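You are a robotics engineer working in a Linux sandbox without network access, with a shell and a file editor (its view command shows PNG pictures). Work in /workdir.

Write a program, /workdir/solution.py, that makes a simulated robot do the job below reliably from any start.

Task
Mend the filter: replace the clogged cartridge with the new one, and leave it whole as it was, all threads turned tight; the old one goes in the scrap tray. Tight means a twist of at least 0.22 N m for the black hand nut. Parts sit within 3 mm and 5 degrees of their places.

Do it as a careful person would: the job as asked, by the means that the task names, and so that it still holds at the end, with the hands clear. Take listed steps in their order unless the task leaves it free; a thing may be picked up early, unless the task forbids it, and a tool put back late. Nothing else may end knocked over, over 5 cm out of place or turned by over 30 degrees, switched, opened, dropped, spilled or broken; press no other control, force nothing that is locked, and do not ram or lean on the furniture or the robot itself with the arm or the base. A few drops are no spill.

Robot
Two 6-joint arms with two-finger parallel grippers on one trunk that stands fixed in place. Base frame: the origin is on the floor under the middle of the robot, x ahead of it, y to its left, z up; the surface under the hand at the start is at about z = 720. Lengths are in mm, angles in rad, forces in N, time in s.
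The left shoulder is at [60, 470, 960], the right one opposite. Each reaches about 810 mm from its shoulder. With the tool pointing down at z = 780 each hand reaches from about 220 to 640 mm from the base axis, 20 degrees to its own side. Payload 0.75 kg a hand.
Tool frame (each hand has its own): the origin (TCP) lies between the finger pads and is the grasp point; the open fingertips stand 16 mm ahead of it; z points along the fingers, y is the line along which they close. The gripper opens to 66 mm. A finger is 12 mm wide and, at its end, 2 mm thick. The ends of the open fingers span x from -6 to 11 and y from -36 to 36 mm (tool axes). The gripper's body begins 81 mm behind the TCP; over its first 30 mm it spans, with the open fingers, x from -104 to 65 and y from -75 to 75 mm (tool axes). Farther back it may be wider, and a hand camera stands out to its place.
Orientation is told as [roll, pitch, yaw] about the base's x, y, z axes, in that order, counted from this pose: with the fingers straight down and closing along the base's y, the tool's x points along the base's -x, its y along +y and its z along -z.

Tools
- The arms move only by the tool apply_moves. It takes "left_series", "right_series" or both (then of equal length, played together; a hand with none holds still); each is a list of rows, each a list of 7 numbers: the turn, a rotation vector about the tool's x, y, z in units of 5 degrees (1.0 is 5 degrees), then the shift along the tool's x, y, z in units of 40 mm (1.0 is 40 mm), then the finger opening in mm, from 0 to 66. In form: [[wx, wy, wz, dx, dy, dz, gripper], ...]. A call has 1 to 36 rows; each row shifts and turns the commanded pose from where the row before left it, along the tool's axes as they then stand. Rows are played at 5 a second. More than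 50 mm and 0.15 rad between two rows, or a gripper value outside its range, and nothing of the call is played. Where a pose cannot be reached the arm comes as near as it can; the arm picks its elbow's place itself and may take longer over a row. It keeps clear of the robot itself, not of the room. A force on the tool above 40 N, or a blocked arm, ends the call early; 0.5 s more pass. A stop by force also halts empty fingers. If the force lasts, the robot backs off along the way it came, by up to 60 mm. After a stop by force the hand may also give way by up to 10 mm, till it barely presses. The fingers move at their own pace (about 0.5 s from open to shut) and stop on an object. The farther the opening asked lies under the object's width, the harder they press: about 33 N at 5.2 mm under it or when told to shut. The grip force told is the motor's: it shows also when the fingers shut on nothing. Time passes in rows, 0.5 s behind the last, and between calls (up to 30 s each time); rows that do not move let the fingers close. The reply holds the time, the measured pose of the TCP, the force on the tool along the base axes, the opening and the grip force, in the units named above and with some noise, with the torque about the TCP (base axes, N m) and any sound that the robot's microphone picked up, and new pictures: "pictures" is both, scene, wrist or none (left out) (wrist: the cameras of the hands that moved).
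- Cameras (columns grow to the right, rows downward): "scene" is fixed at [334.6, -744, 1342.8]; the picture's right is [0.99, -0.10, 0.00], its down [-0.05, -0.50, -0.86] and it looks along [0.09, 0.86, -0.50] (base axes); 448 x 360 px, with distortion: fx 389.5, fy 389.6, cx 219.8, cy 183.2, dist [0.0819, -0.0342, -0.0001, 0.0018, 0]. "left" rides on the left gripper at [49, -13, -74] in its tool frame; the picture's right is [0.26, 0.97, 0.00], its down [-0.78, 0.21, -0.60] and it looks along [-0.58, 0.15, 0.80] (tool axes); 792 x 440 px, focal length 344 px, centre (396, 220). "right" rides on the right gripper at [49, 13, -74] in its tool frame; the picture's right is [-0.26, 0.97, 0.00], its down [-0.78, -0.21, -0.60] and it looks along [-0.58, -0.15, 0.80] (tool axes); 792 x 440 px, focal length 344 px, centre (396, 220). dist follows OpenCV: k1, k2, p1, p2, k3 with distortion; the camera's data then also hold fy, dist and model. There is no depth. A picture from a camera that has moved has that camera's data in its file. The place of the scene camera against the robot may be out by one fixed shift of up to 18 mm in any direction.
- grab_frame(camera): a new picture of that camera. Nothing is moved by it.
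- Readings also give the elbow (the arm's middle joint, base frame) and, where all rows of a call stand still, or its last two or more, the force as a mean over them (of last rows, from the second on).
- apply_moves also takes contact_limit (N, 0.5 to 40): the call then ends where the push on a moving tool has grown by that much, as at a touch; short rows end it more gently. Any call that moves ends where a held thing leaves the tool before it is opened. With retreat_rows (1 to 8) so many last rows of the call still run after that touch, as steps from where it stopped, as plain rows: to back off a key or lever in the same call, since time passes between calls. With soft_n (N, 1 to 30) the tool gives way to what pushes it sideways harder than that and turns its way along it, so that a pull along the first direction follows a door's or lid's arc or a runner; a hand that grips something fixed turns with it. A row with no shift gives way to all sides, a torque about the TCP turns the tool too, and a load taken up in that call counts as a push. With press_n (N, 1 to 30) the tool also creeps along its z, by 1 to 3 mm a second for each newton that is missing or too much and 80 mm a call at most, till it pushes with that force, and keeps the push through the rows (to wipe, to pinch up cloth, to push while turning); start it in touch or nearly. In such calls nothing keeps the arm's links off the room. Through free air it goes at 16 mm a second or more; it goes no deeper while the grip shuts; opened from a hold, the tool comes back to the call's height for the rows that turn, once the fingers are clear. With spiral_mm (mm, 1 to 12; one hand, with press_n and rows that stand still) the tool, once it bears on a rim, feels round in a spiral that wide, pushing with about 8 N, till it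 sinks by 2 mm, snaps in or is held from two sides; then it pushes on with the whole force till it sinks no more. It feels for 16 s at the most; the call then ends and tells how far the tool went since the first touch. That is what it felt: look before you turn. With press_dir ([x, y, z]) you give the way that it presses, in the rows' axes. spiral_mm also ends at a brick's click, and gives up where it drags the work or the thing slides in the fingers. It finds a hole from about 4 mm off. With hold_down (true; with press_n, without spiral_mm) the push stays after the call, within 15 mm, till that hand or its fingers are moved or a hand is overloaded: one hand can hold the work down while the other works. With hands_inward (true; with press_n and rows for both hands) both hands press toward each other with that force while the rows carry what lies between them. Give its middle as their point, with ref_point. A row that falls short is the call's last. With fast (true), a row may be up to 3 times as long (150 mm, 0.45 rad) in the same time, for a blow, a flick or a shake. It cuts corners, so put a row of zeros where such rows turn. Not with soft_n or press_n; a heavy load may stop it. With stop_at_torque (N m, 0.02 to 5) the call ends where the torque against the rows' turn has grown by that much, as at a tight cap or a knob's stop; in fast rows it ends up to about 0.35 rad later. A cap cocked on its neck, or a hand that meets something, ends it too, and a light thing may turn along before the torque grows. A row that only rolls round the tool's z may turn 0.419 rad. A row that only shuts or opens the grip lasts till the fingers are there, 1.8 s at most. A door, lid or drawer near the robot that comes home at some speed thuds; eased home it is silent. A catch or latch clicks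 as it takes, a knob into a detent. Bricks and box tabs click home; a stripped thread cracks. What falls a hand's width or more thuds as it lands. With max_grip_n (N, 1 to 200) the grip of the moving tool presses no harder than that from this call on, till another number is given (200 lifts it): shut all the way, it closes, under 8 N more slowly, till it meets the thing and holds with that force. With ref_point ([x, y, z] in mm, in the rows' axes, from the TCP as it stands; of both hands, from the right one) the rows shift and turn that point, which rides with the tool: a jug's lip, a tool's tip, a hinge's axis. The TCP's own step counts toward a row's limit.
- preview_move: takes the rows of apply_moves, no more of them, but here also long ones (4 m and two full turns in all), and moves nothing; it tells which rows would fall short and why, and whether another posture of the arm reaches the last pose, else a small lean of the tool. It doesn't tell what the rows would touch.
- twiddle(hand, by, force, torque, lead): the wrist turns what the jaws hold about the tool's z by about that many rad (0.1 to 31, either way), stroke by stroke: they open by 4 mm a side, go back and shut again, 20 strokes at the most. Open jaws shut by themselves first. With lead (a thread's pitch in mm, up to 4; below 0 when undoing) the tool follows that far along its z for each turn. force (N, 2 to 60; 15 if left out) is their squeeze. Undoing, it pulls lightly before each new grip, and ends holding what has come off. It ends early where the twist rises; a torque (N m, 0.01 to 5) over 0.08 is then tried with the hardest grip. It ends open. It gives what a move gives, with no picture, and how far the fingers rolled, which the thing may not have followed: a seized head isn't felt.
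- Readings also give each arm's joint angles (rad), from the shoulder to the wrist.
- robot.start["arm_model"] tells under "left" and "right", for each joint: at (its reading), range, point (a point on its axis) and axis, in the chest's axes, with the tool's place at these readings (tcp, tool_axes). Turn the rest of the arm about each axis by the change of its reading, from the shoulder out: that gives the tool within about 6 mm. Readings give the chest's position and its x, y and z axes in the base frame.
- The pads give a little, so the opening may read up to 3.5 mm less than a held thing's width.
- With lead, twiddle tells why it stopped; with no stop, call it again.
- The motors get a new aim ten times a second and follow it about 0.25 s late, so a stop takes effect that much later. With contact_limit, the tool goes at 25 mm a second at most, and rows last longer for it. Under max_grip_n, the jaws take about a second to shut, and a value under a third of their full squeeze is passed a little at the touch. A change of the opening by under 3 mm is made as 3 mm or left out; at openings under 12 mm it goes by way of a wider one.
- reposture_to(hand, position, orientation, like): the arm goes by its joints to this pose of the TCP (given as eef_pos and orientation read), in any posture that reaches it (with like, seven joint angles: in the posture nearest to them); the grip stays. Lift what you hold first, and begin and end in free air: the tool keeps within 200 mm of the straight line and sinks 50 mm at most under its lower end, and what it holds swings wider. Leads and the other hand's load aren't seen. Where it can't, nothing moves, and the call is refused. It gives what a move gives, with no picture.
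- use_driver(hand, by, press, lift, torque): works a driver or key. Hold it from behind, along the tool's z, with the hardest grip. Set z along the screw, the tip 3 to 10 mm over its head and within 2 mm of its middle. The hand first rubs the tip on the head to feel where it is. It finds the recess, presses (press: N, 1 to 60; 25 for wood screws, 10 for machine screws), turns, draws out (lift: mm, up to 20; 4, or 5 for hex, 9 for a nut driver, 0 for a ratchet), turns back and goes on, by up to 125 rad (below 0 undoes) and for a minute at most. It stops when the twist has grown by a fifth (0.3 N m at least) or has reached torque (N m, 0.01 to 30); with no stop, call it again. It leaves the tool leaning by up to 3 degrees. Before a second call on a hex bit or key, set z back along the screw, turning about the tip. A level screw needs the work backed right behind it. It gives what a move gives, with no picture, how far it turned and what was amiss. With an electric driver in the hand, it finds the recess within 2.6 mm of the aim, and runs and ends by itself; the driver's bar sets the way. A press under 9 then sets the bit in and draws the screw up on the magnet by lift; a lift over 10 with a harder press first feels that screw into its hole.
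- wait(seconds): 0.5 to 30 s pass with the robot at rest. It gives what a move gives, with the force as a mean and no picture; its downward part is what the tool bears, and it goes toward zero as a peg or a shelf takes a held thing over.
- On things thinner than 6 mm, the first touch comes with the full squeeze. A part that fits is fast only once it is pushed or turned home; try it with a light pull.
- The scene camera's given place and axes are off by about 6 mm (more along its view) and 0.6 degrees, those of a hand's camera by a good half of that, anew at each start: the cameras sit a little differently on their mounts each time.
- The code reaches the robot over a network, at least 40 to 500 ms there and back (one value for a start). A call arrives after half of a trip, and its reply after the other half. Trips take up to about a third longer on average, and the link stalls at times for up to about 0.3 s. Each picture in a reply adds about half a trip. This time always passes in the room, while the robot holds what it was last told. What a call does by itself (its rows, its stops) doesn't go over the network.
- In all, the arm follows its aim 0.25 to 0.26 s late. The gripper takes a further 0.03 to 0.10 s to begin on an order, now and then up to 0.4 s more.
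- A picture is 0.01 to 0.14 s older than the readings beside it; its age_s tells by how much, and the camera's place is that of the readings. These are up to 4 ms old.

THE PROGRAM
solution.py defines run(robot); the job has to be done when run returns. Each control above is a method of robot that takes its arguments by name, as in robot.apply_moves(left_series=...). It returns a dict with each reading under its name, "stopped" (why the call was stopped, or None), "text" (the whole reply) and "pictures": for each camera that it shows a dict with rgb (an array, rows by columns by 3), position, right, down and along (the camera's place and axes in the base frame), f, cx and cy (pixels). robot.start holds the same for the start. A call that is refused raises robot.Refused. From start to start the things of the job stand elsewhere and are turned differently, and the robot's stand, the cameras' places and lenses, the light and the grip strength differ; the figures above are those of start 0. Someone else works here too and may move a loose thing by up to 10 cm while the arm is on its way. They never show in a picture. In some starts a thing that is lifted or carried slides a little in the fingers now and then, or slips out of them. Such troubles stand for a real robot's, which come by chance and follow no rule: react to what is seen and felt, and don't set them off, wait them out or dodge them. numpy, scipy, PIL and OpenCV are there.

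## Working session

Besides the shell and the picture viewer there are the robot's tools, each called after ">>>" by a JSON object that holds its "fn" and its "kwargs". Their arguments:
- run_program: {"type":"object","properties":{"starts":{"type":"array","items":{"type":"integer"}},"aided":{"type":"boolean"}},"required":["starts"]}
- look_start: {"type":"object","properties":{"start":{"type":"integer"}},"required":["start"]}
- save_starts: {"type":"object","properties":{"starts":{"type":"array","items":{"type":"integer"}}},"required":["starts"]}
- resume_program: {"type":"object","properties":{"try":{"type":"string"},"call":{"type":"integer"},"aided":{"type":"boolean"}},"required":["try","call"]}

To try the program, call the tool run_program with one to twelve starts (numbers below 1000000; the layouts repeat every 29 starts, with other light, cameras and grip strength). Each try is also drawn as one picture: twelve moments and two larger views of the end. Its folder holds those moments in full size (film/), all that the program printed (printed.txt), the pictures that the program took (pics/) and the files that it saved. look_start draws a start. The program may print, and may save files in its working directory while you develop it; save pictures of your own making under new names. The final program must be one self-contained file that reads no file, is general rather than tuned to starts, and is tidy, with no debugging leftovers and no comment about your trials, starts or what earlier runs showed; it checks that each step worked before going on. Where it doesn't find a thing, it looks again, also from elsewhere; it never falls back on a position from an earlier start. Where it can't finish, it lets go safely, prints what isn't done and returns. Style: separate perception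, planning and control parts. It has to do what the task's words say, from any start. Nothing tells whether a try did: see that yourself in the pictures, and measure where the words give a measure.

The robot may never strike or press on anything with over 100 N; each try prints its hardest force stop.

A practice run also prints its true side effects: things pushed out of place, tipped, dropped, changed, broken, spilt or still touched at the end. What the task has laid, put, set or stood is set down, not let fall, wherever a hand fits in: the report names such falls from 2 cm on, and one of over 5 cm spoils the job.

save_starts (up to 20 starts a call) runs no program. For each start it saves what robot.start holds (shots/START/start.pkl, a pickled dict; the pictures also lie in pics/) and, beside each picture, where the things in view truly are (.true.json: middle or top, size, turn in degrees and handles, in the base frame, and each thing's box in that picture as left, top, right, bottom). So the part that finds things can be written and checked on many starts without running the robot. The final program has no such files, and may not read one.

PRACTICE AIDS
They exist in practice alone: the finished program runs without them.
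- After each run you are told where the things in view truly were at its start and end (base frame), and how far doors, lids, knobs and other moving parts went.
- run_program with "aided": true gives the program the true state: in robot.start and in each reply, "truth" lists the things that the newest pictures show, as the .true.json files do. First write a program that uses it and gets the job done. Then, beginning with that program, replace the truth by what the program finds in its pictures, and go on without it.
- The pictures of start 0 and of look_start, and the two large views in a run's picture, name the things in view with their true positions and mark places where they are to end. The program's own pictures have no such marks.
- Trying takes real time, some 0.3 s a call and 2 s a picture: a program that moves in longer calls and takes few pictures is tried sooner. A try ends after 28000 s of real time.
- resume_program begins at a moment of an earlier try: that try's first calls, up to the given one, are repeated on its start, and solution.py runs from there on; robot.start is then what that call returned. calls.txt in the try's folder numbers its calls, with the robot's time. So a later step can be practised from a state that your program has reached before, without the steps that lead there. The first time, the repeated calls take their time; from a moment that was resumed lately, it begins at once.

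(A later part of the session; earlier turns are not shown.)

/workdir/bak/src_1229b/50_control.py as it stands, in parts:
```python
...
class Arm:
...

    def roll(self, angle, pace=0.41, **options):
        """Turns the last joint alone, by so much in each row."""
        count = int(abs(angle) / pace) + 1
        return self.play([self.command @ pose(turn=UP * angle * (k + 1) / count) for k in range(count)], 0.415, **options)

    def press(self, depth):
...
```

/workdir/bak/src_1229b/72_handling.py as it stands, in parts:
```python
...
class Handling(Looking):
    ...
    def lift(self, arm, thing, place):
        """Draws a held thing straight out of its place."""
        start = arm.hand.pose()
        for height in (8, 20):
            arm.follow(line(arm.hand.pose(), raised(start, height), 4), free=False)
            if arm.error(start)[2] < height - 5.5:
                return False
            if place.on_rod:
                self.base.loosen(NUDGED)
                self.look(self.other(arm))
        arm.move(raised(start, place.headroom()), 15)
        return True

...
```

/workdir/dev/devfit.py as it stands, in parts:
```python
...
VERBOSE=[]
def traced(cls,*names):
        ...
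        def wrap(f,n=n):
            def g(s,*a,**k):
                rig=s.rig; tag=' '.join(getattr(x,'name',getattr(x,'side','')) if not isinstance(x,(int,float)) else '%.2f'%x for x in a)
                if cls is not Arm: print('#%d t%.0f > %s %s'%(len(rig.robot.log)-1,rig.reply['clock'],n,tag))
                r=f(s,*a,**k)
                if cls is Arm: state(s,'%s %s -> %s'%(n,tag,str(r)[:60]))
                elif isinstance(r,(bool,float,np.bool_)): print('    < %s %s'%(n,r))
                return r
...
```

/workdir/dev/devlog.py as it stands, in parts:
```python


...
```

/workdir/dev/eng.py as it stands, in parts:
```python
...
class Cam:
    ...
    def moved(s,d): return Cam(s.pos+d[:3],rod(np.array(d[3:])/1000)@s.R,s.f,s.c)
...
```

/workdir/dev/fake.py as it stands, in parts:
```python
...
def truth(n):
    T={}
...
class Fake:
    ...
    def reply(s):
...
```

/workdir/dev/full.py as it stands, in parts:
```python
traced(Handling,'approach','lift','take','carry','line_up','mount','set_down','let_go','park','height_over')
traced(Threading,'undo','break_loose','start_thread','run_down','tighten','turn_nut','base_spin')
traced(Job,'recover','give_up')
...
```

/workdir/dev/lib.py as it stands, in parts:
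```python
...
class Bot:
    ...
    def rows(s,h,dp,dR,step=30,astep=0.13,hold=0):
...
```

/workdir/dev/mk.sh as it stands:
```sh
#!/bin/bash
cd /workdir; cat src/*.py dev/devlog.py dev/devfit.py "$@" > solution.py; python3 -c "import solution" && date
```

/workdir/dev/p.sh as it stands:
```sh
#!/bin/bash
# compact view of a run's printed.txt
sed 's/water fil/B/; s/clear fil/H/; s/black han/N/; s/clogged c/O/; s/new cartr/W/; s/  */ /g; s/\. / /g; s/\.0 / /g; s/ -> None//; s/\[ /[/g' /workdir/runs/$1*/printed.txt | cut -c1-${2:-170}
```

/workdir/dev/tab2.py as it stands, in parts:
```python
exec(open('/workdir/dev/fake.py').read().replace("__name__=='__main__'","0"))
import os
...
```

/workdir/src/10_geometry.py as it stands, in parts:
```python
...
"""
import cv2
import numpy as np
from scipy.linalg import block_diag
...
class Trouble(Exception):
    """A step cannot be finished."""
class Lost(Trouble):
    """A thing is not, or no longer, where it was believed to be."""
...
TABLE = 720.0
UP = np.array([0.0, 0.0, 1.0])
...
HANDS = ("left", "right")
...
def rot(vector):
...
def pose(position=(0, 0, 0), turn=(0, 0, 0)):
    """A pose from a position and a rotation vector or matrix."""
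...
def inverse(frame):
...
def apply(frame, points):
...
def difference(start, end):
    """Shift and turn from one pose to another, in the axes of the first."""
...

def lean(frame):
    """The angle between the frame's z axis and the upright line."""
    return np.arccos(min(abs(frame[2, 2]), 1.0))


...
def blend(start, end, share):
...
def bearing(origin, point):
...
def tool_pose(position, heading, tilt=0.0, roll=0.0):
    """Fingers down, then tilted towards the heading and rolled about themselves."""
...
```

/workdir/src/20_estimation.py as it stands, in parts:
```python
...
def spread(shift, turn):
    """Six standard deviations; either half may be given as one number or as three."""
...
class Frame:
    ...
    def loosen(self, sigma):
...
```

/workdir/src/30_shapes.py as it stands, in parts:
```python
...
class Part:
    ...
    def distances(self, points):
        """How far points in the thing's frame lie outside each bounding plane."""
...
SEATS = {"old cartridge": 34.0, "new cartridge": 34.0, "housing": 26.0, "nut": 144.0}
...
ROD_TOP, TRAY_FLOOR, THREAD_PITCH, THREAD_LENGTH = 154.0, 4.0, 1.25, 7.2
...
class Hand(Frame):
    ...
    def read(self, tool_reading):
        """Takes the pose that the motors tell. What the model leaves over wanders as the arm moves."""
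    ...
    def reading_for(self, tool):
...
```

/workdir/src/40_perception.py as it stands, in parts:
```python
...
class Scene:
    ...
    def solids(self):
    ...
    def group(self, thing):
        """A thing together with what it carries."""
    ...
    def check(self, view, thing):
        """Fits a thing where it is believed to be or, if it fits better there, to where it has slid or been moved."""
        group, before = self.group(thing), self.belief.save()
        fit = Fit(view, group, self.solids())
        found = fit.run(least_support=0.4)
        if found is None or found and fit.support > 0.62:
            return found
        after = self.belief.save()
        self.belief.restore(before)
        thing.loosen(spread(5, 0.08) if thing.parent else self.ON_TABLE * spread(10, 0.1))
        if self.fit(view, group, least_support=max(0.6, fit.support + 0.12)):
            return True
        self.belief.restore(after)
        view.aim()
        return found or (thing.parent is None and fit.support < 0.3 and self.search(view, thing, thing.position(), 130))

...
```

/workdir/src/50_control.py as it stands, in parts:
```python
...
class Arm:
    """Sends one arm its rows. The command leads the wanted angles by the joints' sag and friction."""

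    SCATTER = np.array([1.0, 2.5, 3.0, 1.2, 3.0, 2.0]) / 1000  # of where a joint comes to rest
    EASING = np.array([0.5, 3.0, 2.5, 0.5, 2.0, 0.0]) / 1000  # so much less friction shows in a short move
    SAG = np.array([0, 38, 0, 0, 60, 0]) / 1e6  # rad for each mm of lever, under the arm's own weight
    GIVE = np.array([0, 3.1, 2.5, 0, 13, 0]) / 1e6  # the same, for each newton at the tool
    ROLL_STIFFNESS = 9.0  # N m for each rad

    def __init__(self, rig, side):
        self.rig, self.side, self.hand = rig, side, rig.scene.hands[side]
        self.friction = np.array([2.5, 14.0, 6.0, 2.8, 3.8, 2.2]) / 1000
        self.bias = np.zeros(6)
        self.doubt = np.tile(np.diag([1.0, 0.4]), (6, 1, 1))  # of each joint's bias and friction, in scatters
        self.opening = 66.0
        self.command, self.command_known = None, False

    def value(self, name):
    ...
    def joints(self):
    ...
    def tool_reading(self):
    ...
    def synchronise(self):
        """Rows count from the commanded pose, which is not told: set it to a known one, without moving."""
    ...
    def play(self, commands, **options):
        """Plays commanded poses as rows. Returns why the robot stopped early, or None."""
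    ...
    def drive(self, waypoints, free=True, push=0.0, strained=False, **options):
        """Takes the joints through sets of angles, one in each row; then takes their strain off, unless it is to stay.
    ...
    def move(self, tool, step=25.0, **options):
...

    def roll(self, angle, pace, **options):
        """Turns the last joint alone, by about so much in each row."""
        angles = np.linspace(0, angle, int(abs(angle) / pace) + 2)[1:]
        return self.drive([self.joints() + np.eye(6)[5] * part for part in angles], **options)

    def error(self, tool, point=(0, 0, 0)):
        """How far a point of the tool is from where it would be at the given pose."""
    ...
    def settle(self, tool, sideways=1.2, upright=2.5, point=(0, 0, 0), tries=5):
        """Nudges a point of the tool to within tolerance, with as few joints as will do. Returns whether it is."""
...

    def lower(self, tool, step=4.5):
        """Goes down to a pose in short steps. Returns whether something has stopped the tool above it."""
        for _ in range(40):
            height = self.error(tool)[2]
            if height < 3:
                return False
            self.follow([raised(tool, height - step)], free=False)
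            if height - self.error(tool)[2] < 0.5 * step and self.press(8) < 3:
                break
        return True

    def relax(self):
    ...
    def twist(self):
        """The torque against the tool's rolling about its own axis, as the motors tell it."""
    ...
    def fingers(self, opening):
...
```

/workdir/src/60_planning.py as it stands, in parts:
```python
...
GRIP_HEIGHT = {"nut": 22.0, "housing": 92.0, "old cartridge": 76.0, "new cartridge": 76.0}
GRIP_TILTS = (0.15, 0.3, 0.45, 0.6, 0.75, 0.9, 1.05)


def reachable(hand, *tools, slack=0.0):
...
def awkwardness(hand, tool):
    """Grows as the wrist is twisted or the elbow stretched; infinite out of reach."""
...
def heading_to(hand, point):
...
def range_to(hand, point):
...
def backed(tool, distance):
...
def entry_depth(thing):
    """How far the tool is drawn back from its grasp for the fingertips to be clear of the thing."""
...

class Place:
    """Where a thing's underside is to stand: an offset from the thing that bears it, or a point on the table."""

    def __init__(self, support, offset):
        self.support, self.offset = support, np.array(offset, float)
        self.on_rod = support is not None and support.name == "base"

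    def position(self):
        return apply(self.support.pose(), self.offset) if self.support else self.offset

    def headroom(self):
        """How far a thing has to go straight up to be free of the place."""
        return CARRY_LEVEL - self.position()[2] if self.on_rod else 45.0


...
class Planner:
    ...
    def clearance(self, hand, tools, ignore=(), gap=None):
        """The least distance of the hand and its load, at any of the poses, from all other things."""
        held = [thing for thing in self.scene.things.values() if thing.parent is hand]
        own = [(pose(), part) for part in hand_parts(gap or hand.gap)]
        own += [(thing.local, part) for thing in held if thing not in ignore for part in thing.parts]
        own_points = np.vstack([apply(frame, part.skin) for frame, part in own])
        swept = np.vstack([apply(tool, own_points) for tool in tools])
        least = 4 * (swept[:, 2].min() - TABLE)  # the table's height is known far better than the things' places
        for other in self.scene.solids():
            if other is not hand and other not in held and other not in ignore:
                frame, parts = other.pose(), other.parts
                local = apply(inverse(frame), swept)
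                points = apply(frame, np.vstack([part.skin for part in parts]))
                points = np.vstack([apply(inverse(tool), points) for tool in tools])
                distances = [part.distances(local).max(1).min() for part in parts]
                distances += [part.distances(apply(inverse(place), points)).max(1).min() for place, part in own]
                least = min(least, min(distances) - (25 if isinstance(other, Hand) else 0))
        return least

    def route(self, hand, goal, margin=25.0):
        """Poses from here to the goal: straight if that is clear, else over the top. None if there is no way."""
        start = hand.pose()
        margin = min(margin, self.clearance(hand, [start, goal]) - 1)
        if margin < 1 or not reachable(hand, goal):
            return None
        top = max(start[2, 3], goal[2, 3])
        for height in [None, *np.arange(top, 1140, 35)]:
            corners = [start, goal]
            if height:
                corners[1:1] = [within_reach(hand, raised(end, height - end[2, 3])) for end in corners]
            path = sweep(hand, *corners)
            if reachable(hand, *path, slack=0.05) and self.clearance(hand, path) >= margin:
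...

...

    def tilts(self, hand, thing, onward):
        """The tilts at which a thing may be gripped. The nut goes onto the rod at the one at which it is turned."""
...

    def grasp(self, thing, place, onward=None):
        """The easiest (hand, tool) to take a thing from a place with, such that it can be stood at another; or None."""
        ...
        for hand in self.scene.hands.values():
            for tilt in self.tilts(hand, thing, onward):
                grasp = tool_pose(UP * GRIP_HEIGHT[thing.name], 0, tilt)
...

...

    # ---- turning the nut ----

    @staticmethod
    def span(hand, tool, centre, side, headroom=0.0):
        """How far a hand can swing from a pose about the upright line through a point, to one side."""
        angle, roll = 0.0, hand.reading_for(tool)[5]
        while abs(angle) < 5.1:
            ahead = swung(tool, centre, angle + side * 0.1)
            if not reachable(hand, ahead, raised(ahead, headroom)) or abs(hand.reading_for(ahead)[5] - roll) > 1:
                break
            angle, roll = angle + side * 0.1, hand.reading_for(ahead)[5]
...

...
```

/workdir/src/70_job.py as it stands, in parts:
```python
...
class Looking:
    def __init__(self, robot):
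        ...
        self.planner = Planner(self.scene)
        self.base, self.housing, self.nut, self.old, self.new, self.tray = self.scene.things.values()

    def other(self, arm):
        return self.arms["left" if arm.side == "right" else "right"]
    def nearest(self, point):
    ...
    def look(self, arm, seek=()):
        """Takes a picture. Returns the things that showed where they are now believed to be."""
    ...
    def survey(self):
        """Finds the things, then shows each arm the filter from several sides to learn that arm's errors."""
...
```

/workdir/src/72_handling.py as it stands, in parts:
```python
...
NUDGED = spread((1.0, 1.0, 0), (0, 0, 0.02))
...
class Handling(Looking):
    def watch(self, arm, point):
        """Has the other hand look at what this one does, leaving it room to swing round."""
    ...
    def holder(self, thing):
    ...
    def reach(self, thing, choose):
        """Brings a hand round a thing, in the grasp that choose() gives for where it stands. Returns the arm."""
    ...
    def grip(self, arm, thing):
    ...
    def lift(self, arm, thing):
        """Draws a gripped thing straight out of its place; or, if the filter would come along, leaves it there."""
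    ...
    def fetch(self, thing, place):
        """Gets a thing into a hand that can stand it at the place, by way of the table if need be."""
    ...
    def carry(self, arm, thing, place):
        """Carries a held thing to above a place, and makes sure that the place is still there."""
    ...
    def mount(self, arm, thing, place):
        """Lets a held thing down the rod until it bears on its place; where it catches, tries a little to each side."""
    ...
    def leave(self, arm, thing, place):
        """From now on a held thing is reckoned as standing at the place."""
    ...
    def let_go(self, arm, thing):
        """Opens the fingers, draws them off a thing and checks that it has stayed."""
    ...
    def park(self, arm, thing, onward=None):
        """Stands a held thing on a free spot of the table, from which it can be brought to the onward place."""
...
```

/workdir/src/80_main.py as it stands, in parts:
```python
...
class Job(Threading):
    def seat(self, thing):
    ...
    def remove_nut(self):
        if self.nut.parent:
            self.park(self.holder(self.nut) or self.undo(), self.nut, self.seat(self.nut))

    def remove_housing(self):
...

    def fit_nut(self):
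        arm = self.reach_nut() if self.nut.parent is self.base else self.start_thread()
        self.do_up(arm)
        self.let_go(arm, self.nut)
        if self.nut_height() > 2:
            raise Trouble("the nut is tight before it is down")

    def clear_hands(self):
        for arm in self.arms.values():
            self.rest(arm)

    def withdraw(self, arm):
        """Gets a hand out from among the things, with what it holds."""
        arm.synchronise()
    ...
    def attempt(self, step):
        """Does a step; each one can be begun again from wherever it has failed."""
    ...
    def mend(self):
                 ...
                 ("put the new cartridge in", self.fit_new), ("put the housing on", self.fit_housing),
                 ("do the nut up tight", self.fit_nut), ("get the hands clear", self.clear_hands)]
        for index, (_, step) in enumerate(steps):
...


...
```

```bash
cd /workdir; sed -i 's/found and fit.support > 0.62:/found and fit.support > 0.7:/' src/40_perception.py; cat dev/snap.py; python3 dev/snap.py 019_start55 360; cat > dev/exp.py <<'E'
def resumed(J):
    arm=J.arms['right']; o=J.arms['left']
    def rep(tag):
        print('   ',tag,'q5 %.3f'%arm.joints()[5],'cmd lag %.3f'%difference(arm.tool_reading(),arm.command)[5],'twist %.2f'%(-arm.tool_reading()[:3,2]@arm.value('wrist_torque')),'z %.1f'%arm.hand.position()[2],'Fz',arm.value('ft_force')[2],(J.rig.reply['stopped'] or '')[:30],J.rig.reply.get('sound'),[l for l in J.rig.reply['text'].split('\n') if 'sound' in l or 'crack' in l])
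    def tr():
        J.rig.robot.grab_frame(camera='left'); truth(J.rig,['base','nut','housing'])
    def bear(p): arm.drive([arm.joints()],free=False,push=p,strained=True)
    def pure(angle,pace,**k):
        n=int(abs(angle)/pace)+1
        return arm.play([arm.command@pose(turn=UP*angle*(i+1)/n) for i in range(n)],**k)
    arm.fingers(0); tr()
    bear(6); rep('bear'); pure(4.2,0.12,stop_at_torque=0.12); rep('slow'); tr()
    bear(8); pure(-2.5,0.2); rep('back'); tr()
    bear(6); pure(4.0,0.41,stop_at_torque=0.12); rep('brisk'); tr()
    bear(8); pure(-2.0,0.2); rep('back'); tr()
    bear(12)
    for k in range(12):
        pure(0.25,0.13); rep('step')
        if abs(arm.value('wrist_torque')[2])>0.35: break
    tr()
    for k in range(6):
        pure(-0.12,0.13); rep('undo')
    tr()
    bear(25)
    for k in range(22):
        pure(0.12,0.13); rep('over')
        if k%5==4: tr()
E
dev/mk.sh dev/snapdata.py dev/exp.py dev/full.py
```

```text
# usage: snap.py RUN INDEX  -> dev/snapdata.py holding the state at that look
exec(open('/workdir/dev/core.py').read())
import base64,zlib
L=load(sys.argv[1]); i=int(sys.argv[2]); st=[n['state'] for n in L[i][2]['notes'] if 'state' in n][-1]
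if 'arms' not in st:
    cmd={}
    for nm,kw,d in L[:i+1]:
        if nm=='reposture_to': cmd[kw['hand']]=pose(kw['position'],Rotation.from_euler('xyz',kw['orientation']).as_matrix()@FINGERS_DOWN)
        if nm=='apply_moves':
            for h in HANDS:
                for r in kw.get(h+'_series',[]): cmd[h]=cmd[h]@pose(np.array(r[3:6])*40,np.array(r[:3])*np.radians(5))
    st['arms']=[dict(command=cmd[h],command_known=True,opening=float(round(g))) for h,g in zip(HANDS,st['gaps'])]
    bare=False
    for j in range(8,30):
        if L[j][2].get('notes'):
            S,v=at(L,j); px=v.project(S.cells)[0]; bare=bare|(v.shows(px)&(sample(v.maps['wood'],px)>.7))
    st['bare']=bare; st['wood']=S.wood
def plain(x):
    if isinstance(x,np.ndarray): return ('nd',x.tolist(),str(x.dtype))
    if isinstance(x,np.generic): return x.item()
    if isinstance(x,dict): return {k:plain(v) for k,v in x.items()}
    if isinstance(x,(list,tuple)): return [plain(v) for v in x]
    return x
open('/workdir/dev/snapdata.py','w').write('''import base64,zlib
def unplain(x):
    if isinstance(x,tuple): return np.array(x[1],x[2])
    if isinstance(x,dict): return {k:unplain(v) for k,v in x.items()}
    if isinstance(x,list): return [unplain(v) for v in x]
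    return x
SNAP=unplain(pickle.loads(zlib.decompress(base64.b64decode(%r))))
'''%base64.b64encode(zlib.compress(pickle.dumps(plain(st),2))))
cv2.imwrite('/workdir/dev/bare.png',cv2.resize(st['bare'].astype(np.uint8)*255,None,fx=5,fy=5,interpolation=0))
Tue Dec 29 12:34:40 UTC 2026
```

>>> {"fn": "resume_program", "kwargs": {"try": "019_start55", "call": 359, "aided": true}}

```text
start 55: the program ran to its end; ended at 768 s after 59 calls; force stops 0; side effects: filter housing is still touched; filter nut is still touched; picture: runs/020_start55/film.png
truly, at the start (base frame, mm): water filter base middle [541.0, -269.0, 797.0], turned -70.0 degrees; new cartridge middle [461.0, -4.0, 770.0], turned 34.0 degrees; clear filter housing middle [518.0, -232.0, 805.0], turned -70.0 degrees; black hand nut middle [518.0, -232.0, 877.0], turned -70.0 degrees; clogged cartridge middle [518.0, -232.0, 804.0], turned -70.0 degrees; filter scrap top [610.0, 90.0, 724.0], turned -87.0 degrees
truly, at the end (base frame, mm): water filter base middle [496.0, -262.0, 797.0], turned -121.0 degrees; new cartridge middle [510.0, -220.0, 804.0], turned -22.0 degrees; clear filter housing middle [510.0, -221.0, 805.0], turned -120.0 degrees; black hand nut middle [510.0, -221.0, 877.0], turned -99.0 degrees; clogged cartridge middle [613.0, 90.0, 774.0], turned 65.0 degrees; filter scrap top [610.0, 90.0, 724.0], turned -87.0 degrees; scrap tray middle [610.0, 90.0, 737.0], turned -87.0 degrees; leaflet middle [863.0, -77.0, 853.0], turned -81.0 degrees
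one []
    undo q5 -0.534 cmd lag 0.034 twist -0.06 z 884.6 Fz 14.7  None []
    undo q5 -0.655 cmd lag 0.036 twist -0.08 z 884.6 Fz 13.7  None []
      T water fil [ 538. -271.  797.] y-72.0 t0 | clear fil [-1.1 -1.4 85. ] y-70.0 t0 | black han [ -0.1  -0.4 157. ] y21.0 t0 |
    over q5 -0.585 cmd lag 0.050 twist 0.03 z 884.4 Fz 26.1  None []
    over q5 -0.469 cmd lag 0.054 twist 0.09 z 884.4 Fz 24.3  None []
    over q5 -0.353 cmd lag 0.057 twist 0.14 z 884.4 Fz 22.6  None []
    over q5 -0.243 cmd lag 0.069 twist 0.19 z 884.4 Fz 23.3  None []
    over q5 -0.137 cmd lag 0.084 twist 0.34 z 884.4 Fz 23.9  None []
      T water fil [ 538. -271.  797.] y-72.0 t0 | clear fil [-1.1 -1.4 85. ] y-70.0 t0 | black han [ -0.1  -0.4 157. ] y-8.0 t0 |
    over q5 -0.038 cmd lag 0.105 twist 0.53 z 884.3 Fz 25.0  None []
    over q5 0.070 cmd lag 0.118 twist 0.66 z 884.1 Fz 21.5  None []
    over q5 0.169 cmd lag 0.139 twist 0.81 z 883.9 Fz 26.1  None []
    over q5 0.276 cmd lag 0.151 twist 0.95 z 883.4 Fz 25.6  None []
    over q5 0.399 cmd lag 0.148 twist 0.90 z 882.9 Fz 24.3  None []
      T water fil [ 538. -271.  797.] y-72.0 t0 | clear fil [-1.1 -1.4 85. ] y-70.0 t0 | black han [ -0.1  -0.4 157. ] y-30.0 t0 |
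    over q5 0.528 cmd lag 0.139 twist 0.80 z 880.6 Fz 21.4  None []
    over q5 0.630 cmd lag 0.158 twist 1.05 z 880.1 Fz 20.7  None []
    over q5 0.778 cmd lag 0.131 twist 0.75 z 879.4 Fz 20.4  None []
    over q5 0.882 cmd lag 0.147 twist 0.91 z 879.4 Fz 20.5  None []
    over q5 1.016 cmd lag 0.136 twist 0.75 z 879.4 Fz 23.0  None []
      T water fil [ 531. -270.  797.] y-77.0 t0 | clear fil [ 0.5 -1.2 85. ] y-76.0 t0 | black han [  0.5  -1.2 157. ] y-54.0 t0 |
    over q5 1.130 cmd lag 0.149 twist 0.86 z 879.4 Fz 22.4  None []
    over q5 1.248 cmd lag 0.158 twist 0.89 z 879.6 Fz 22.2  None []
    over q5 1.375 cmd lag 0.161 twist 0.83 z 879.6 Fz 24.8  None []
    over q5 1.480 cmd lag 0.183 twist 1.04 z 879.7 Fz 22.6  None []
    over q5 1.699 cmd lag 0.067 twist -0.09 z 879.3 Fz 19.2  None []
      T water fil [ 501. -263.  797.] y-114.0 t0 | clear fil [-0.4 -1.2 85. ] y-113.0 t0 | black han [ -0.4  -0.2 157. ] y-92.0 t0 |
    over q5 1.705 cmd lag 0.180 twist 1.04 z 879.2 Fz 20.0  None []
    over q5 1.839 cmd lag 0.168 twist 0.91 z 879.1 Fz 21.9  None []
settles [] calls 60 t 767.7
left friction [ 2.6 10.6  6.9  1.7  4.4  2. ] bias [ 0.8 -3.4 -0.7 -0.4  0.4  1.2]
right friction [ 3.1 15.   5.6  3.3  3.5  3.9] bias [ 0.1  2.8 -2.9 -0.6  0.3  0.3]
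```

```bash
cd /workdir; dev/p.sh 020_start55 140 | head -36
```

```text
#1 fingers 0.00 -> 35.5 [516.5 -238.2 886.2] Fz -0.2 Tz 0.02 gap 35.5 q5 -2.551 
 T B [537 -271 797.] y-71 t0 | H [0.6 -1 85 ] y-70 t0 | N [0.6 -1 157 ] y119 t0 |
 bear q5 -2.551 cmd lag 0.000 twist -0.00 z 886.2 Fz 7.5 None []
 slow q5 -0.396 cmd lag 0.001 twist -0.27 z 885.7 Fz 3.6 stopped in row 19 (right hand) None []
 T B [537 -271 797.] y-71 t0 | H [0.6 -1 85 ] y-70 t0 | N [0.6 -1 157 ] y-5 t0 |
 back q5 -2.919 cmd lag 0.020 twist -0.08 z 886.1 Fz 14.6 None []
 T B [538 -271 797.] y-71 t0 | H [-0.4 -1 85 ] y-70 t0 | N [-0.4 -1 157 ] y140 t0 |
 brisk q5 -0.117 cmd lag 0.001 twist -0.40 z 885.2 Fz 2.9 stopped in row 9 (right hand): None []
 T B [537 -271 797.] y-72 t0 | H [-0.1 -1.4 85 ] y-70 t0 | N [-0.1 -0.4 157 ] y-12 t0 |
 back q5 -2.152 cmd lag 0.031 twist -0.08 z 885.3 Fz 14.2 None []
 T B [537 -271 797.] y-72 t0 | H [-0.1 -1.4 85 ] y-70 t0 | N [-0.1 -0.4 157 ] y105 t0 |
 step q5 -1.953 cmd lag 0.051 twist -0.01 z 885.2 Fz 12.4 None []
 step q5 -1.702 cmd lag 0.050 twist 0.01 z 885.1 Fz 13.9 None []
 step q5 -1.452 cmd lag 0.050 twist 0.06 z 885.1 Fz 13.2 None []
 step q5 -1.203 cmd lag 0.051 twist 0.03 z 885 Fz 12.9 None []
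 step q5 -0.956 cmd lag 0.055 twist 0.02 z 885 Fz 12.3 None []
 step q5 -0.704 cmd lag 0.052 twist 0.08 z 884.8 Fz 17.6 None []
 step q5 -0.460 cmd lag 0.059 twist 0.04 z 884.8 Fz 12.7 None []
 step q5 -0.233 cmd lag 0.082 twist 0.24 z 884.7 Fz 12.3 None []
 step q5 -0.009 cmd lag 0.111 twist 0.56 z 884.6 Fz 13.6 None []
 T B [538 -271 797.] y-72 t0 | H [-1.1 -1.4 85 ] y-70 t0 | N [-0.1 -0.4 157 ] y-16 t0 |
 undo q5 -0.009 cmd lag -0.009 twist -0.49 z 884.6 Fz 15.3 None []
 undo q5 -0.145 cmd lag 0.007 twist -0.32 z 884.5 Fz 17.6 None []
 undo q5 -0.286 cmd lag 0.026 twist -0.16 z 884.5 Fz 16 None []
 undo q5 -0.411 cmd lag 0.032 twist -0.11 z 884.6 Fz 16.2 None []
 undo q5 -0.534 cmd lag 0.034 twist -0.06 z 884.6 Fz 14.7 None []
 undo q5 -0.655 cmd lag 0.036 twist -0.08 z 884.6 Fz 13.7 None []
 T B [538 -271 797.] y-72 t0 | H [-1.1 -1.4 85 ] y-70 t0 | N [-0.1 -0.4 157 ] y21 t0 |
 over q5 -0.585 cmd lag 0.050 twist 0.03 z 884.4 Fz 26.1 None []
 over q5 -0.469 cmd lag 0.054 twist 0.09 z 884.4 Fz 24.3 None []
 over q5 -0.353 cmd lag 0.057 twist 0.14 z 884.4 Fz 22.6 None []
 over q5 -0.243 cmd lag 0.069 twist 0.19 z 884.4 Fz 23.3 None []
 over q5 -0.137 cmd lag 0.084 twist 0.34 z 884.4 Fz 23.9 None []
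 T B [538 -271 797.] y-72 t0 | H [-1.1 -1.4 85 ] y-70 t0 | N [-0.1 -0.4 157 ] y-8 t0 |
 over q5 -0.038 cmd lag 0.105 twist 0.53 z 884.3 Fz 25 None []
 over q5 0.070 cmd lag 0.118 twist 0.66 z 884.1 Fz 21.5 None []
```

```bash
cd /workdir; cat > src/74_threading.py <<'E'


# ======================================================================================
# The job, part 3: undoing the nut and doing it up
# ======================================================================================

LEAD = THREAD_PITCH / (2 * np.pi)
SWING = 2.6  # the hand rolls so far to either side
TIGHT = 0.42  # N m at the wrist: 0.22 are asked for, and the wrist's friction and noise take up to 0.1
LOOSE = 0.2  # N m at the wrist, which a nut that runs freely stays under
SEAT_STIFFNESS = 1.3  # N m for each rad, once the nut bears on the housing


class Threading(Handling):
    """The upright hand turns the nut with its last joint; positive angles do it up."""

    def nut_height(self):
        return self.nut.local[2, 3] - SEATS["nut"]

    def stroke_pose(self, hand, roll=0.0):
        centre = self.nut.position() + UP * GRIP_HEIGHT["nut"]
        return tool_pose(centre, heading_to(hand, centre), roll=roll)

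    def stroke_angle(self, arm):
        across = self.stroke_pose(arm.hand)[:3, :3].T @ arm.hand.pose()[:3, 0]
        return np.arctan2(across[1], across[0])

    def reach_nut(self):
        def choose():
            hand = self.nearest(self.nut.position())[0].hand
            return (hand, self.stroke_pose(hand)) if reachable(hand, self.stroke_pose(hand)) else None

        arm = self.reach(self.nut, choose)
        self.watch(arm, self.base.position() + UP * 110)
        return arm

    def turn_nut(self, arm, angle, pace=0.41, **options):
        """Rolls the gripping hand, and takes it that the nut has followed. Returns whether it was stopped."""
        start = arm.joints()[5]
        stopped = arm.roll(angle, pace, **options)
        turned, height = arm.joints()[5] - start, self.nut_height()
        drop = np.clip(turned * LEAD, min(0.0, height - THREAD_LENGTH), max(0.0, height))
        self.nut.local = pose(UP * -drop) @ self.nut.local @ pose(turn=UP * -turned)
        self.nut.loosen(spread((0.1, 0.1, 0.05 + 0.04 * abs(turned)), (0, 0, 0.03)))
        self.base.loosen(NUDGED * min(1.0, abs(turned)))
        return bool(stopped)

    def regrip(self, arm, roll):
        """Takes a new grip on the nut, with the hand rolled to an angle."""
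        arm.fingers(52)
        if not arm.command_known:
            arm.synchronise()
        arm.roll(roll - self.stroke_angle(arm))
        if self.nut not in self.look(arm):
            raise Lost(self.base, "is not seen")
        arm.settle(self.stroke_pose(arm.hand, self.stroke_angle(arm)), 1.0, 2.0)
        self.grip(arm, self.nut)

    def break_loose(self, arm):
        """Starts the nut, bearing down so that the base does not spin instead; if it does, it is turned back."""
        for push in (12, 22):
            self.regrip(arm, SWING)
            arm.bear_down(push)
            self.turn_nut(arm, -0.45, 0.08)
            loose = abs(arm.twist()) < LOOSE
            if not loose:
                self.turn_nut(arm, 0.45, 0.08)
            arm.relax()
            if loose:
                return
        raise Trouble("the nut does not come loose")

    def undo(self, arm):
        """Turns the nut off its thread and lifts it."""
        self.break_loose(arm)
        left = (THREAD_LENGTH - self.nut_height()) / LEAD + 2.5
        for _ in range(16):
            # An odd stroke comes first, so that the nut leaves the thread in the middle of a whole one.
            stroke = left % (2 * SWING) if left > 2 * SWING and left % (2 * SWING) > 0.5 else 2 * SWING
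            self.regrip(arm, stroke - SWING)
            self.turn_nut(arm, -stroke)
            left -= stroke
            if left < 0.6 and self.lift(arm, self.nut):
                return
        raise Trouble("the nut does not come off")

    def start_thread(self):
        """Sets the nut on the rod, with the hand rolled back for a stroke. Returns the arm."""
        place = Place(self.base, UP * (SEATS["nut"] + THREAD_LENGTH))
        arm = self.fetch(self.nut, place)
        self.carry(arm, self.nut, place)
        arm.roll(-SWING - arm.joints()[5])
        self.mount(arm, self.nut, place)
        self.leave(arm, self.nut, place)
        return arm

    def run_down(self, arm):
        """Turns the gripped nut, stroke by stroke, until it meets resistance. False if it never does."""
        for _ in range(12):
            arm.bear_down(7)
            pace = 0.41 if self.nut_height() > 2 else 0.2
            met = self.turn_nut(arm, 2 * SWING, pace, stop_at_torque=0.12) or arm.twist() > LOOSE
            arm.relax()
            self.regrip(arm, -SWING)
            if met:
                return True
        return False

    def tighten(self, arm):
        """Winds the gripped nut on in short steps until the wrist holds the twist wanted. False if it turns freely."""
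        arm.bear_down(12)
        start, step = arm.joints()[5], 0.1
        while arm.twist() < TIGHT and arm.joints()[5] - start < 1.0:
            self.turn_nut(arm, step, 0.08)
            step = np.clip((TIGHT + 0.06 - arm.twist()) / SEAT_STIFFNESS, 0.06, 0.2)
        tight = arm.twist() >= TIGHT
        arm.relax()
        return tight

    def do_up(self, arm):
        """Runs the gripped nut down and tightens it. False if it does not go down or stays loose."""
        for _ in range(3):
            if not self.run_down(arm):
                return False
            if self.tighten(arm):
                return self.nut_height() < 2.5
            self.regrip(arm, -SWING)
        return False
E
python3 - <<'E'
p='/workdir/src/50_control.py'; s=open(p).read()
s=s.replace('''    def roll(self, angle, pace, **options):
        """Turns the last joint alone, by about so much in each row."""
        angles = np.linspace(0, angle, int(abs(angle) / pace) + 2)[1:]
        return self.drive([self.joints() + np.eye(6)[5] * part for part in angles], **options)
''','''    def roll(self, angle, pace=0.41, **options):
        """Turns the last joint alone, by about so much in each row. A stop on torque needs such plain rows."""
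        angles = np.linspace(0, angle, int(abs(angle) / pace) + 2)[1:]
        return self.play([self.command @ pose(turn=UP * part) for part in angles], **options)
''')
s=s.replace('''    def lower(self, tool''','''    def bear_down(self, force):
        """Bears straight down until the arm is relaxed or moved."""
        self.drive([self.joints()], free=False, push=force, strained=True)

    def lower(self, tool''')
s=s.replace('''    ROLL_STIFFNESS = 9.0  # N m for each rad
''','')
open(p,'w').write(s)
E
grep -n "swung\|ROLL_STIFF\|\.stroke(\|\.span(" src/*.py
```

```text
src/10_geometry.py:83:def swung(frame, centre, angle):
src/60_planning.py:186:        return (self.stroke(hand, onward.position() + UP * GRIP_HEIGHT["nut"]) or ())[:1]
src/60_planning.py:234:            ahead = swung(tool, centre, angle + side * 0.1)
src/60_planning.py:244:            span = min(2.6, *(abs(self.span(hand, middle, centre, side, 28)) for side in (1, -1)))
```

```bash
cd /workdir; python3 - <<'E'
p='/workdir/src/74_threading.py'; s=open(p).read()
a=s.index('    def tighten'); b=s.index('    def do_up')
s=s[:a]+'''    def tighten(self, arm):
        """Winds the gripped nut on in short steps until it is tight. False if it turns on freely."""
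        arm.bear_down(12)
        start, step, twists, tight = arm.joints()[5], 0.1, [0.0], False
        while not tight and arm.joints()[5] - start < 1.0:
            self.turn_nut(arm, step, 0.08)
            twists.append(arm.twist())
            tight = twists[-1] >= TIGHT or min(twists[-3:]) >= TIGHT_ENOUGH
            step = np.clip((TIGHT + 0.06 - twists[-1]) / SEAT_STIFFNESS, 0.06, 0.2)
        arm.relax()
        return tight

'''+s[b:]
s=s.replace('''TIGHT = 0.42  # N m at the wrist: 0.22 are asked for, and the wrist's friction and noise take up to 0.1
LOOSE = 0.2  # N m at the wrist, which a nut that runs freely stays under
''','''TIGHT = 0.42  # N m at the wrist: 0.22 are asked for, and the wrist's friction and noise take up to 0.1
TIGHT_ENOUGH = 0.33  # where the twist gets no higher, because the pads or the base slip
LOOSE = 0.2  # a nut that runs freely stays under this
''')
s=s.replace('''    def stroke_pose(self, hand, roll=0.0):''','''    def bring_near(self):
        """Slides the filter closer if it stands too far off for an upright hand to turn the nut."""
        for _ in range(4):
            if min(range_to(hand, self.base.position()) for hand in self.scene.hands.values()) < TURNING_RANGE:
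                return
            self.slide(self.planner.shifts_into_range)
        raise Trouble("the filter cannot be brought within reach")

    def put_back(self):
        """Slides the filter back by as much as it has been brought closer."""
        for _ in range(3):
            if np.linalg.norm(self.slid) > 12:
                self.slide(lambda: [-self.slid])

    def stroke_pose(self, hand, roll=0.0):''')
open(p,'w').write(s)

p='/workdir/src/72_handling.py'; s=open(p).read()
s+='''
    # ---- sliding ----

    def slide(self, shifts):
        """Slides the whole filter over the table, by the easiest of the shifts that shifts() offers."""
        handle, plans = self.nut if self.nut.parent is self.base else self.housing, []

        def choose():
            plans.append(self.planner.sliding(handle, shifts()))
            return plans[-1]

        arm = self.reach(handle, choose)
        self.grip(arm, handle)
        start, before = arm.hand.pose(), self.base.position()
        arm.move(pose(plans[-1][2]) @ start, 4, free=False)
        self.base.local = pose(arm.error(start) * [1, 1, 0]) @ self.base.local
        self.base.loosen(spread((4, 4, 0), (0, 0, 0.05)))
        self.slid += self.base.position() - before
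        self.let_go(arm, handle)
'''
open(p,'w').write(s)

p='/workdir/src/70_job.py'; s=open(p).read()
s=s.replace('''self.tray = self.scene.things.values()
''','''self.tray = self.scene.things.values()
        self.slid = np.zeros(3)  # how far the filter has been slid from its place on purpose
''')
open(p,'w').write(s)

p='/workdir/src/10_geometry.py'; s=open(p).read()
a=s.index('def swung'); b=s.index('def lean')
s=s[:a]+s[b:]
s=s.replace('import cv2\n','from itertools import product\n\nimport cv2\n')
open(p,'w').write(s)

p='/workdir/src/60_planning.py'; s=open(p).read()
a=s.index('    # ---- turning the nut')
s=s[:a]+'''    # ---- sliding the filter ----

    def shifts_into_range(self):
        """Ways to slide the filter after which an upright hand reaches its nut."""
        foot, shifts = self.scene.things["base"].position(), []
        for hand, aside in product(self.scene.hands.values(), (0.0, 0.3, -0.3, 0.6, -0.6)):
            distance = (range_to(hand, foot) - TURNING_RANGE + 16) / np.cos(aside)
            shifts.append(rot(UP * (heading_to(hand, foot) + aside)) @ [-distance, 0, 0])
        return [shift for shift in shifts if np.linalg.norm(shift) < 160]

    def sliding(self, handle, shifts):
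        """The easiest (hand, tool, shift) to slide the filter by one of its parts; or None.

        The fingers close along the way, or nearly so: that keeps the filter from tipping.
        """
        base, options = handle.parent, []
        filter_parts, centre = self.scene.group(base), handle.position() + UP * GRIP_HEIGHT[handle.name]
        others = [thing for thing in self.scene.things.values() if thing.known and thing not in filter_parts]
        for shift in shifts:
            frames = [pose(shift * share) @ base.pose() for share in (0.5, 1.0)]
            if min(separation([(pose(), part) for part in base.parts], frames, other) for other in others) < 10:
                continue
            for hand, tilt, side, skew in product(self.scene.hands.values(), GRIP_TILTS, (1, -1), (0, 0.4, -0.4)):
                tool = tool_pose(centre, bearing((0, 0), shift) + side * np.pi / 2 + skew, tilt)
                tools = [tool, backed(tool, entry_depth(handle)), pose(shift) @ tool]
                if reachable(hand, *tools):
                    cost = max(awkwardness(hand, one) for one in tools) + 0.02 * np.linalg.norm(shift)
                    options.append((cost + tilt + 0.5 * abs(skew), hand, tools, shift))
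        for _, hand, tools, shift in sorted(options, key=lambda option: option[0]):
            ignore = [*filter_parts[1:], *self.scene.hands.values()]
            if self.clearance(hand, tools[:2], ignore, 66.0) > 10:
                return hand, tools[0], shift
        return None
'''
a=s.index('    def tilts'); b=s.index('    def grasp(')
s=s[:a]+'''    @staticmethod
    def tilts(thing, onward):
        """The tilts at which a thing may be gripped. The nut goes onto the rod in an upright hand, to be turned."""
        if thing.name != "nut":
            return GRIP_TILTS
        return (0.0,) if onward else (0.0, *GRIP_TILTS)

'''+s[b:]
s=s.replace('self.tilts(hand, thing, onward)','self.tilts(thing, onward)')
a=s.index('        own_points = np.vstack'); b=s.index('    def route(')
s=s[:a]+'''        lowest = min(apply(tool @ frame, part.skin)[:, 2].min() for tool in tools for frame, part in own)
        least = 4 * (lowest - TABLE)  # the table's height is known far better than the things' places
        for other in self.scene.solids():
            if other is not hand and other not in held and other not in ignore:
                least = min(least, separation(own, tools, other) - (25 if isinstance(other, Hand) else 0))
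        return least

'''+s[b:]
s=s.replace('''class Place:''','''def separation(body, frames, other):
    """The least distance from a thing or a hand of a body, given as (pose, part) pairs, at any of its poses."""
    frame, parts = other.pose(), other.parts
    skin = np.vstack([apply(place, part.skin) for place, part in body])
    skin = np.vstack([apply(inverse(frame) @ one, skin) for one in frames])
    other_skin = np.vstack([part.skin for part in parts])
    other_skin = np.vstack([apply(inverse(one) @ frame, other_skin) for one in frames])
    return min([part.distances(skin).max(1).min() for part in parts]
               + [part.distances(apply(inverse(place), other_skin)).max(1).min() for place, part in body])


class Place:''')
s=s.replace('''0.9, 1.05)
''','''0.9, 1.05)
TURNING_RANGE = 566.0  # from a shoulder, within which an upright hand can turn the nut and lift it
''')
open(p,'w').write(s)

p='/workdir/src/80_main.py'; s=open(p).read()
s=s.replace('''        if self.nut.parent:
            self.park(self.holder(self.nut) or self.undo(), self.nut, self.seat(self.nut))
''','''        if self.nut.parent is self.base:
            self.bring_near()
            self.undo(self.reach_nut())
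        if self.holder(self.nut):
            self.park(self.holder(self.nut), self.nut, self.seat(self.nut))
''')
a=s.index('    def fit_nut'); b=s.index('    def clear_hands')
s=s[:a]+'''    def fit_nut(self):
        self.bring_near()
        if self.nut.parent is self.base:
            arm = self.reach_nut()
            self.regrip(arm, -SWING)
        else:
            arm = self.start_thread()
        if not self.do_up(arm):
            self.undo(arm)
            raise Trouble("the nut does not go down on its thread")
        self.let_go(arm, self.nut)

'''+s[b:]
s=s.replace('''("do the nut up tight", self.fit_nut), ("get''','''("do the nut up tight", self.fit_nut), ("slide the filter back to its place", self.put_back),
                 ("get''')
open(p,'w').write(s)
E
sed -i "s/traced(Threading,'undo','break_loose','start_thread','run_down','tighten','turn_nut','base_spin')/traced(Threading,'undo','break_loose','start_thread','run_down','tighten','do_up')/; s/'park','height_over')/'park','height_over','slide')/" dev/full.py
sed -i "s/getattr(x,'name',getattr(x,'side','')) if not/str(getattr(x,'name',getattr(x,'side',''))) if not/" dev/devfit.py
cat dev/fake.py
```

```text
exec(open('/workdir/dev/core.py').read())
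import traceback
def truth(n):
    T={}
    for f in glob.glob(f'/workdir/shots/{n}/pics/*.true.json'):
        for t in json.load(open(f))['things']: T[t['name']]=t
    return T
class Fake:
    class Refused(Exception): pass
    def __init__(s,n):
        s.start=pickle.load(open(f'/workdir/shots/{n}/start.pkl','rb')); s.T={h:reading(s.start,h) for h in HANDS}; s.gap=dict(left=66,right=66); s.n=0; s.rows=0; s.trace=[]
    def reply(s):
        s.n+=1; d=dict(stopped=None)
        for h in HANDS:
            d[h+'_eef_pos']=s.T[h][:3,3]; d[h+'_orientation']=Rotation.from_matrix(s.T[h][:3,:3]@FINGERS_DOWN).as_euler('xyz'); d[h+'_finger_gap']=s.gap[h]; d[h+'_joint angles']=[0]*7; d[h+'_wrist_torque']=np.array([0,0,1.])
        return d
    def reposture_to(s,**k): return s.reply()
    def apply_moves(s,**k):
        for h in HANDS:
            for r in k.get(h+'_series',[]):
                s.T[h]=s.T[h]@pose(np.array(r[3:6])*40,np.array(r[:3])*np.radians(5)); s.rows+=1; s.trace.append((h,s.T[h]))
                if r[6]>0: s.gap[h]=r[6]
        d=s.reply()
        if k.get('stop_at_torque')==0.12: d['stopped']='torque'
        return d
Arm.commanded=lambda s,j,lead=0,push=0: pose(SHOULDER[s.side])@forward(j)[0]
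Arm.learn=lambda *a:None
def lower(s,tool,step=4.5):
    h=-12 if step==4.5 else 0
    ld=s.rig.scene.load(s.hand); z=apply(tool@ld.local,[0,0,0])[2]
    if z<TABLE: h=-20
    s.move(raised(tool,-h)); return h<0
Arm.lower=lower
def grip(s,arm,thing):
    s.rig.robot.gap[arm.side]=WIDTH[thing.name]; arm.fingers(0)
    if not (thing is s.nut and thing.parent and s.log and s.log[-1].startswith('nut')): s.log.append('%s %s%.2f'%(thing.name[:3],arm.side[0],lean(arm.hand.pose())))
Handling.grip=grip
_lg=Handling.let_go
def lg(s,arm,thing):
    s.log.append('->%s'%('(%d,%d)'%tuple(thing.position()[:2]) if not thing.parent else thing.parent.name)); _lg(s,arm,thing)
Handling.let_go=lg
def look(s,arm,seek=()):
    for t in s.scene.things.values(): t.known=True
    s.looks+=1; return list(s.scene.things.values())
Looking.look=look
_la=Looking.look_at
def la(s,arm,*a,**k):
    r=_la(s,arm,*a,**k)
    if not r: s.log.append('NOVIEW-'+arm.side[0])
    return r
Looking.look_at=la
def setup(n):
    R=Fake(n); J=Job(R); T=truth(n); J.log=[]; J.looks=0
    b=T['water filter base']; y=np.radians(b['yaw']); J.base.reset(None,pose(np.array(b['centre'])-rot(UP*y)@[43.3,9,77],UP*y),spread(0,0))
    J.new.reset(None,pose(np.r_[T['new cartridge']['centre'][:2],TABLE]),spread(0,0))
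    t=T['filter scrap']; J.tray.reset(None,pose(np.r_[t['top'][:2],TABLE],UP*np.radians(t['yaw'])),spread(0,0))
    c=J.scene.cells; J.scene.bare=(c[...,0]>285)&(c[...,0]<640)&(c[...,1]>-480)&(c[...,1]<380)
    return R,J
if __name__=='__main__':
  for n in map(int,sys.argv[1:]):
    try:
        R,J=setup(n); t0=time.time(); J.mend(); print(n,' '.join(J.log),'| calls',R.n,'rows',R.rows,'looks',J.looks,'cpu %.0f'%(time.time()-t0),flush=True)
    except Exception: print(n,J.log); traceback.print_exc()
```

```bash
cd /workdir; python3 - <<'E'
p='/workdir/src/74_threading.py'; s=open(p).read()
a=s.index('    def bring_near'); b=s.index('    def stroke_pose')
s=s[:a]+'''    def bring_near(self):
        """Slides the filter closer if it stands too far off for an upright hand to turn the nut."""
        for _ in range(4):
            if min(range_to(hand, self.base.position()) for hand in self.scene.hands.values()) < TURNING_RANGE:
                return
            self.home = self.base.position() if self.home is None else self.home
            self.slide(self.planner.shifts_into_range)
        raise Trouble("the filter cannot be brought within reach")

    def put_back(self):
        """Slides the filter back to where it stood, if it has been brought closer."""
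        for _ in range(3):
            if self.home is not None and np.linalg.norm(self.home - self.base.position()) > 15:
                self.slide(lambda: [self.home - self.base.position()])

'''+s[b:]
open(p,'w').write(s)
p='/workdir/src/72_handling.py'; s=open(p).read()
s=s.replace('''        start, before = arm.hand.pose(), self.base.position()
''','''        start = arm.hand.pose()
''').replace('''        self.slid += self.base.position() - before
''','')
open(p,'w').write(s)
p='/workdir/src/70_job.py'; s=open(p).read()
s=s.replace('''self.slid = np.zeros(3)  # how far the filter has been slid from its place on purpose''','''self.home = None  # where the filter stood, if it has had to be brought closer''')
open(p,'w').write(s)
p='/workdir/dev/fake.py'; s=open(p).read()
s=s.replace("np.array([0,0,1.])","np.array([0,0,getattr(s,'tw',0.)])")
s=s.replace("        d=s.reply()\n        if k.get('stop_at_torque')==0.12: d['stopped']='torque'","        rl=sum(r[2] for h in HANDS for r in k.get(h+'_series',[]))*np.radians(5); s.tw=1. if 0.05<rl<0.21 else 0.\n        d=s.reply()\n        if k.get('stop_at_torque')==0.12 and s.J.nut_height()<1.5: d['stopped']='torque'")
s=s.replace("J.log=[]; J.looks=0","J.log=[]; J.looks=0; R.J=J")
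s=s.replace("Looking.look_at=la","""Looking.look_at=la
_sl=Planner.sliding
def sl(s,h,shifts):
    r=_sl(s,h,shifts); print('   slide',r and (r[0].name,round(lean(r[1]),2),r[0].reading_for(r[1]).round(2).tolist(),r[2])); return r
Planner.sliding=sl""")
open(p,'w').write(s)
E
export OMP_NUM_THREADS=1 OPENBLAS_NUM_THREADS=1; python3 dev/fake.py 5 15 22 0 4 > /tmp/a.txt & python3 dev/fake.py 11 18 6 26 12; wait; cat /tmp/a.txt
```

```text
   slide ('right', np.float64(0.3), [0.94, 0.81, 0.93, 0.01, 1.11, -0.05], array([-18.8,  12.6,   0. ]))
   slide ('right', np.float64(0.3), [0.98, 0.8, 0.93, 0.0, 1.11, -0.0], array([ 18.8, -12.6,   0. ]))
The filter is mended.
11 nut r0.30 ->base nut l0.00 ->(380,239) hou l0.15 ->(359,319) old l0.15 ->tray new r0.30 ->base hou l0.15 ->base nut l0.00 ->base nut r0.30 ->base | calls 230 rows 1595 looks 93 cpu 6
   slide ('left', np.float64(0.15), [-0.87, 0.81, 0.89, 0.13, 1.36, -1.04], array([-3.9, 26.7,  0. ]))
   slide ('left', np.float64(0.15), [-0.84, 0.71, 1.08, 0.13, 1.27, -1.02], array([  3.9, -26.7,   0. ]))
The filter is mended.
18 nut l0.15 ->base nut l0.00 ->(380,280) hou l0.15 ->(340,200) old l0.15 ->tray new r0.60 ->base hou l0.15 ->base nut l0.00 ->base nut l0.15 ->base | calls 228 rows 1547 looks 93 cpu 6
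The filter is mended.
6 nut l0.00 ->(380,250) hou l0.30 ->(340,130) old l0.15 ->tray new r0.60 ->base hou l0.30 ->base nut l0.00 ->base | calls 208 rows 1444 looks 87 cpu 5
The filter is mended.
26 NOVIEW-l NOVIEW-l nut r0.00 ->(379,-339) hou r0.15 ->(380,-140) old r0.15 ->(330,60) old l0.45 ->tray new r0.30 ->base hou r0.15 ->base nut r0.00 ->base | calls 221 rows 1608 looks 91 cpu 6
The filter is mended.
12 NOVIEW-l NOVIEW-l nut r0.00 ->(370,-50) hou r0.15 ->(539,-379) old r0.15 ->(350,69) old l0.30 ->tray new r0.30 ->base hou r0.15 ->base nut r0.00 ->base | calls 221 rows 1624 looks 91 cpu 4
   slide ('left', np.float64(0.3), [-0.57, 0.79, 0.96, -0.26, 1.23, 1.02], array([-35.7,  13.1,   0. ]))
   slide ('left', np.float64(0.3), [-0.59, 0.64, 1.23, -0.27, 1.1, 1.04], array([ 35.7, -13.1,   0. ]))
The filter is mended.
5 nut l0.30 ->base nut l0.00 ->(380,280) hou l0.15 ->(339,129) old l0.15 ->tray new l0.45 ->base hou l0.15 ->base nut l0.00 ->base nut l0.30 ->base | calls 227 rows 1584 looks 93 cpu 5
   slide ('left', np.float64(0.3), [-0.6, 0.78, 0.98, -0.19, 1.15, 0.69], array([-55.9,   3.2,   0. ]))
   slide ('left', np.float64(0.3), [-0.66, 0.59, 1.31, -0.19, 0.99, 0.66], array([55.9, -3.2,  0. ]))
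The filter is mended.
15 nut l0.30 ->base nut l0.00 ->(380,280) hou l0.15 ->(340,200) old l0.15 ->tray new r0.75 ->base hou l0.15 ->base nut l0.00 ->base nut l0.30 ->base | calls 229 rows 1603 looks 93 cpu 5
   slide ('right', np.float64(0.45), [0.89, 0.84, 0.9, 0.08, 0.96, -0.18], array([-29.8,  17.4,   0. ]))
   slide ('right', np.float64(0.45), [0.95, 0.82, 0.94, 0.05, 0.94, -0.11], array([ 29.8, -17.4,   0. ]))
The filter is mended.
22 nut r0.45 ->base nut l0.00 ->(380,259) hou l0.15 ->(339,189) old l0.15 ->tray new l0.15 ->base hou l0.15 ->base nut l0.00 ->base nut r0.45 ->base | calls 229 rows 1565 looks 93 cpu 5
The filter is mended.
0 nut r0.00 ->(399,-359) hou r0.15 ->(550,-389) old r0.15 ->(379,50) old l0.15 ->tray new r0.15 ->base hou r0.15 ->base nut r0.00 ->base | calls 223 rows 1613 looks 93 cpu 4
The filter is mended.
4 nut l0.00 ->(380,270) hou l0.15 ->(340,199) old l0.15 ->tray new r0.60 ->base hou l0.15 ->base nut l0.00 ->base | calls 208 rows 1432 looks 87 cpu 3
```

```bash
cd /workdir; cat > dev/exp.py <<'E'
VERBOSE[:]=['base','nut']
def _mend(J):
    J.survey()
    _mv=Arm.move
    def mv(s,tool,step=25.0,**k):
        if step!=4: return _mv(s,tool,step,**k)
        st=s.hand.pose(); J.watch(s,J.base.position()+UP*80)
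        for sh in (0.5,1.0):
            r=_mv(s,blend(st,tool,sh),step,**k); print('   slide err',s.error(blend(st,tool,sh)),'F',s.value('ft_force')); J.rig.robot.grab_frame(camera=J.other(s).side); truth(J.rig,VERBOSE)
        return r
    Arm.move=mv
    J.attempt(J.bring_near); J.attempt(J.put_back)
Job.mend=_mend
E
dev/mk.sh dev/full.py dev/exp.py
```

```text
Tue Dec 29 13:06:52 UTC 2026
```

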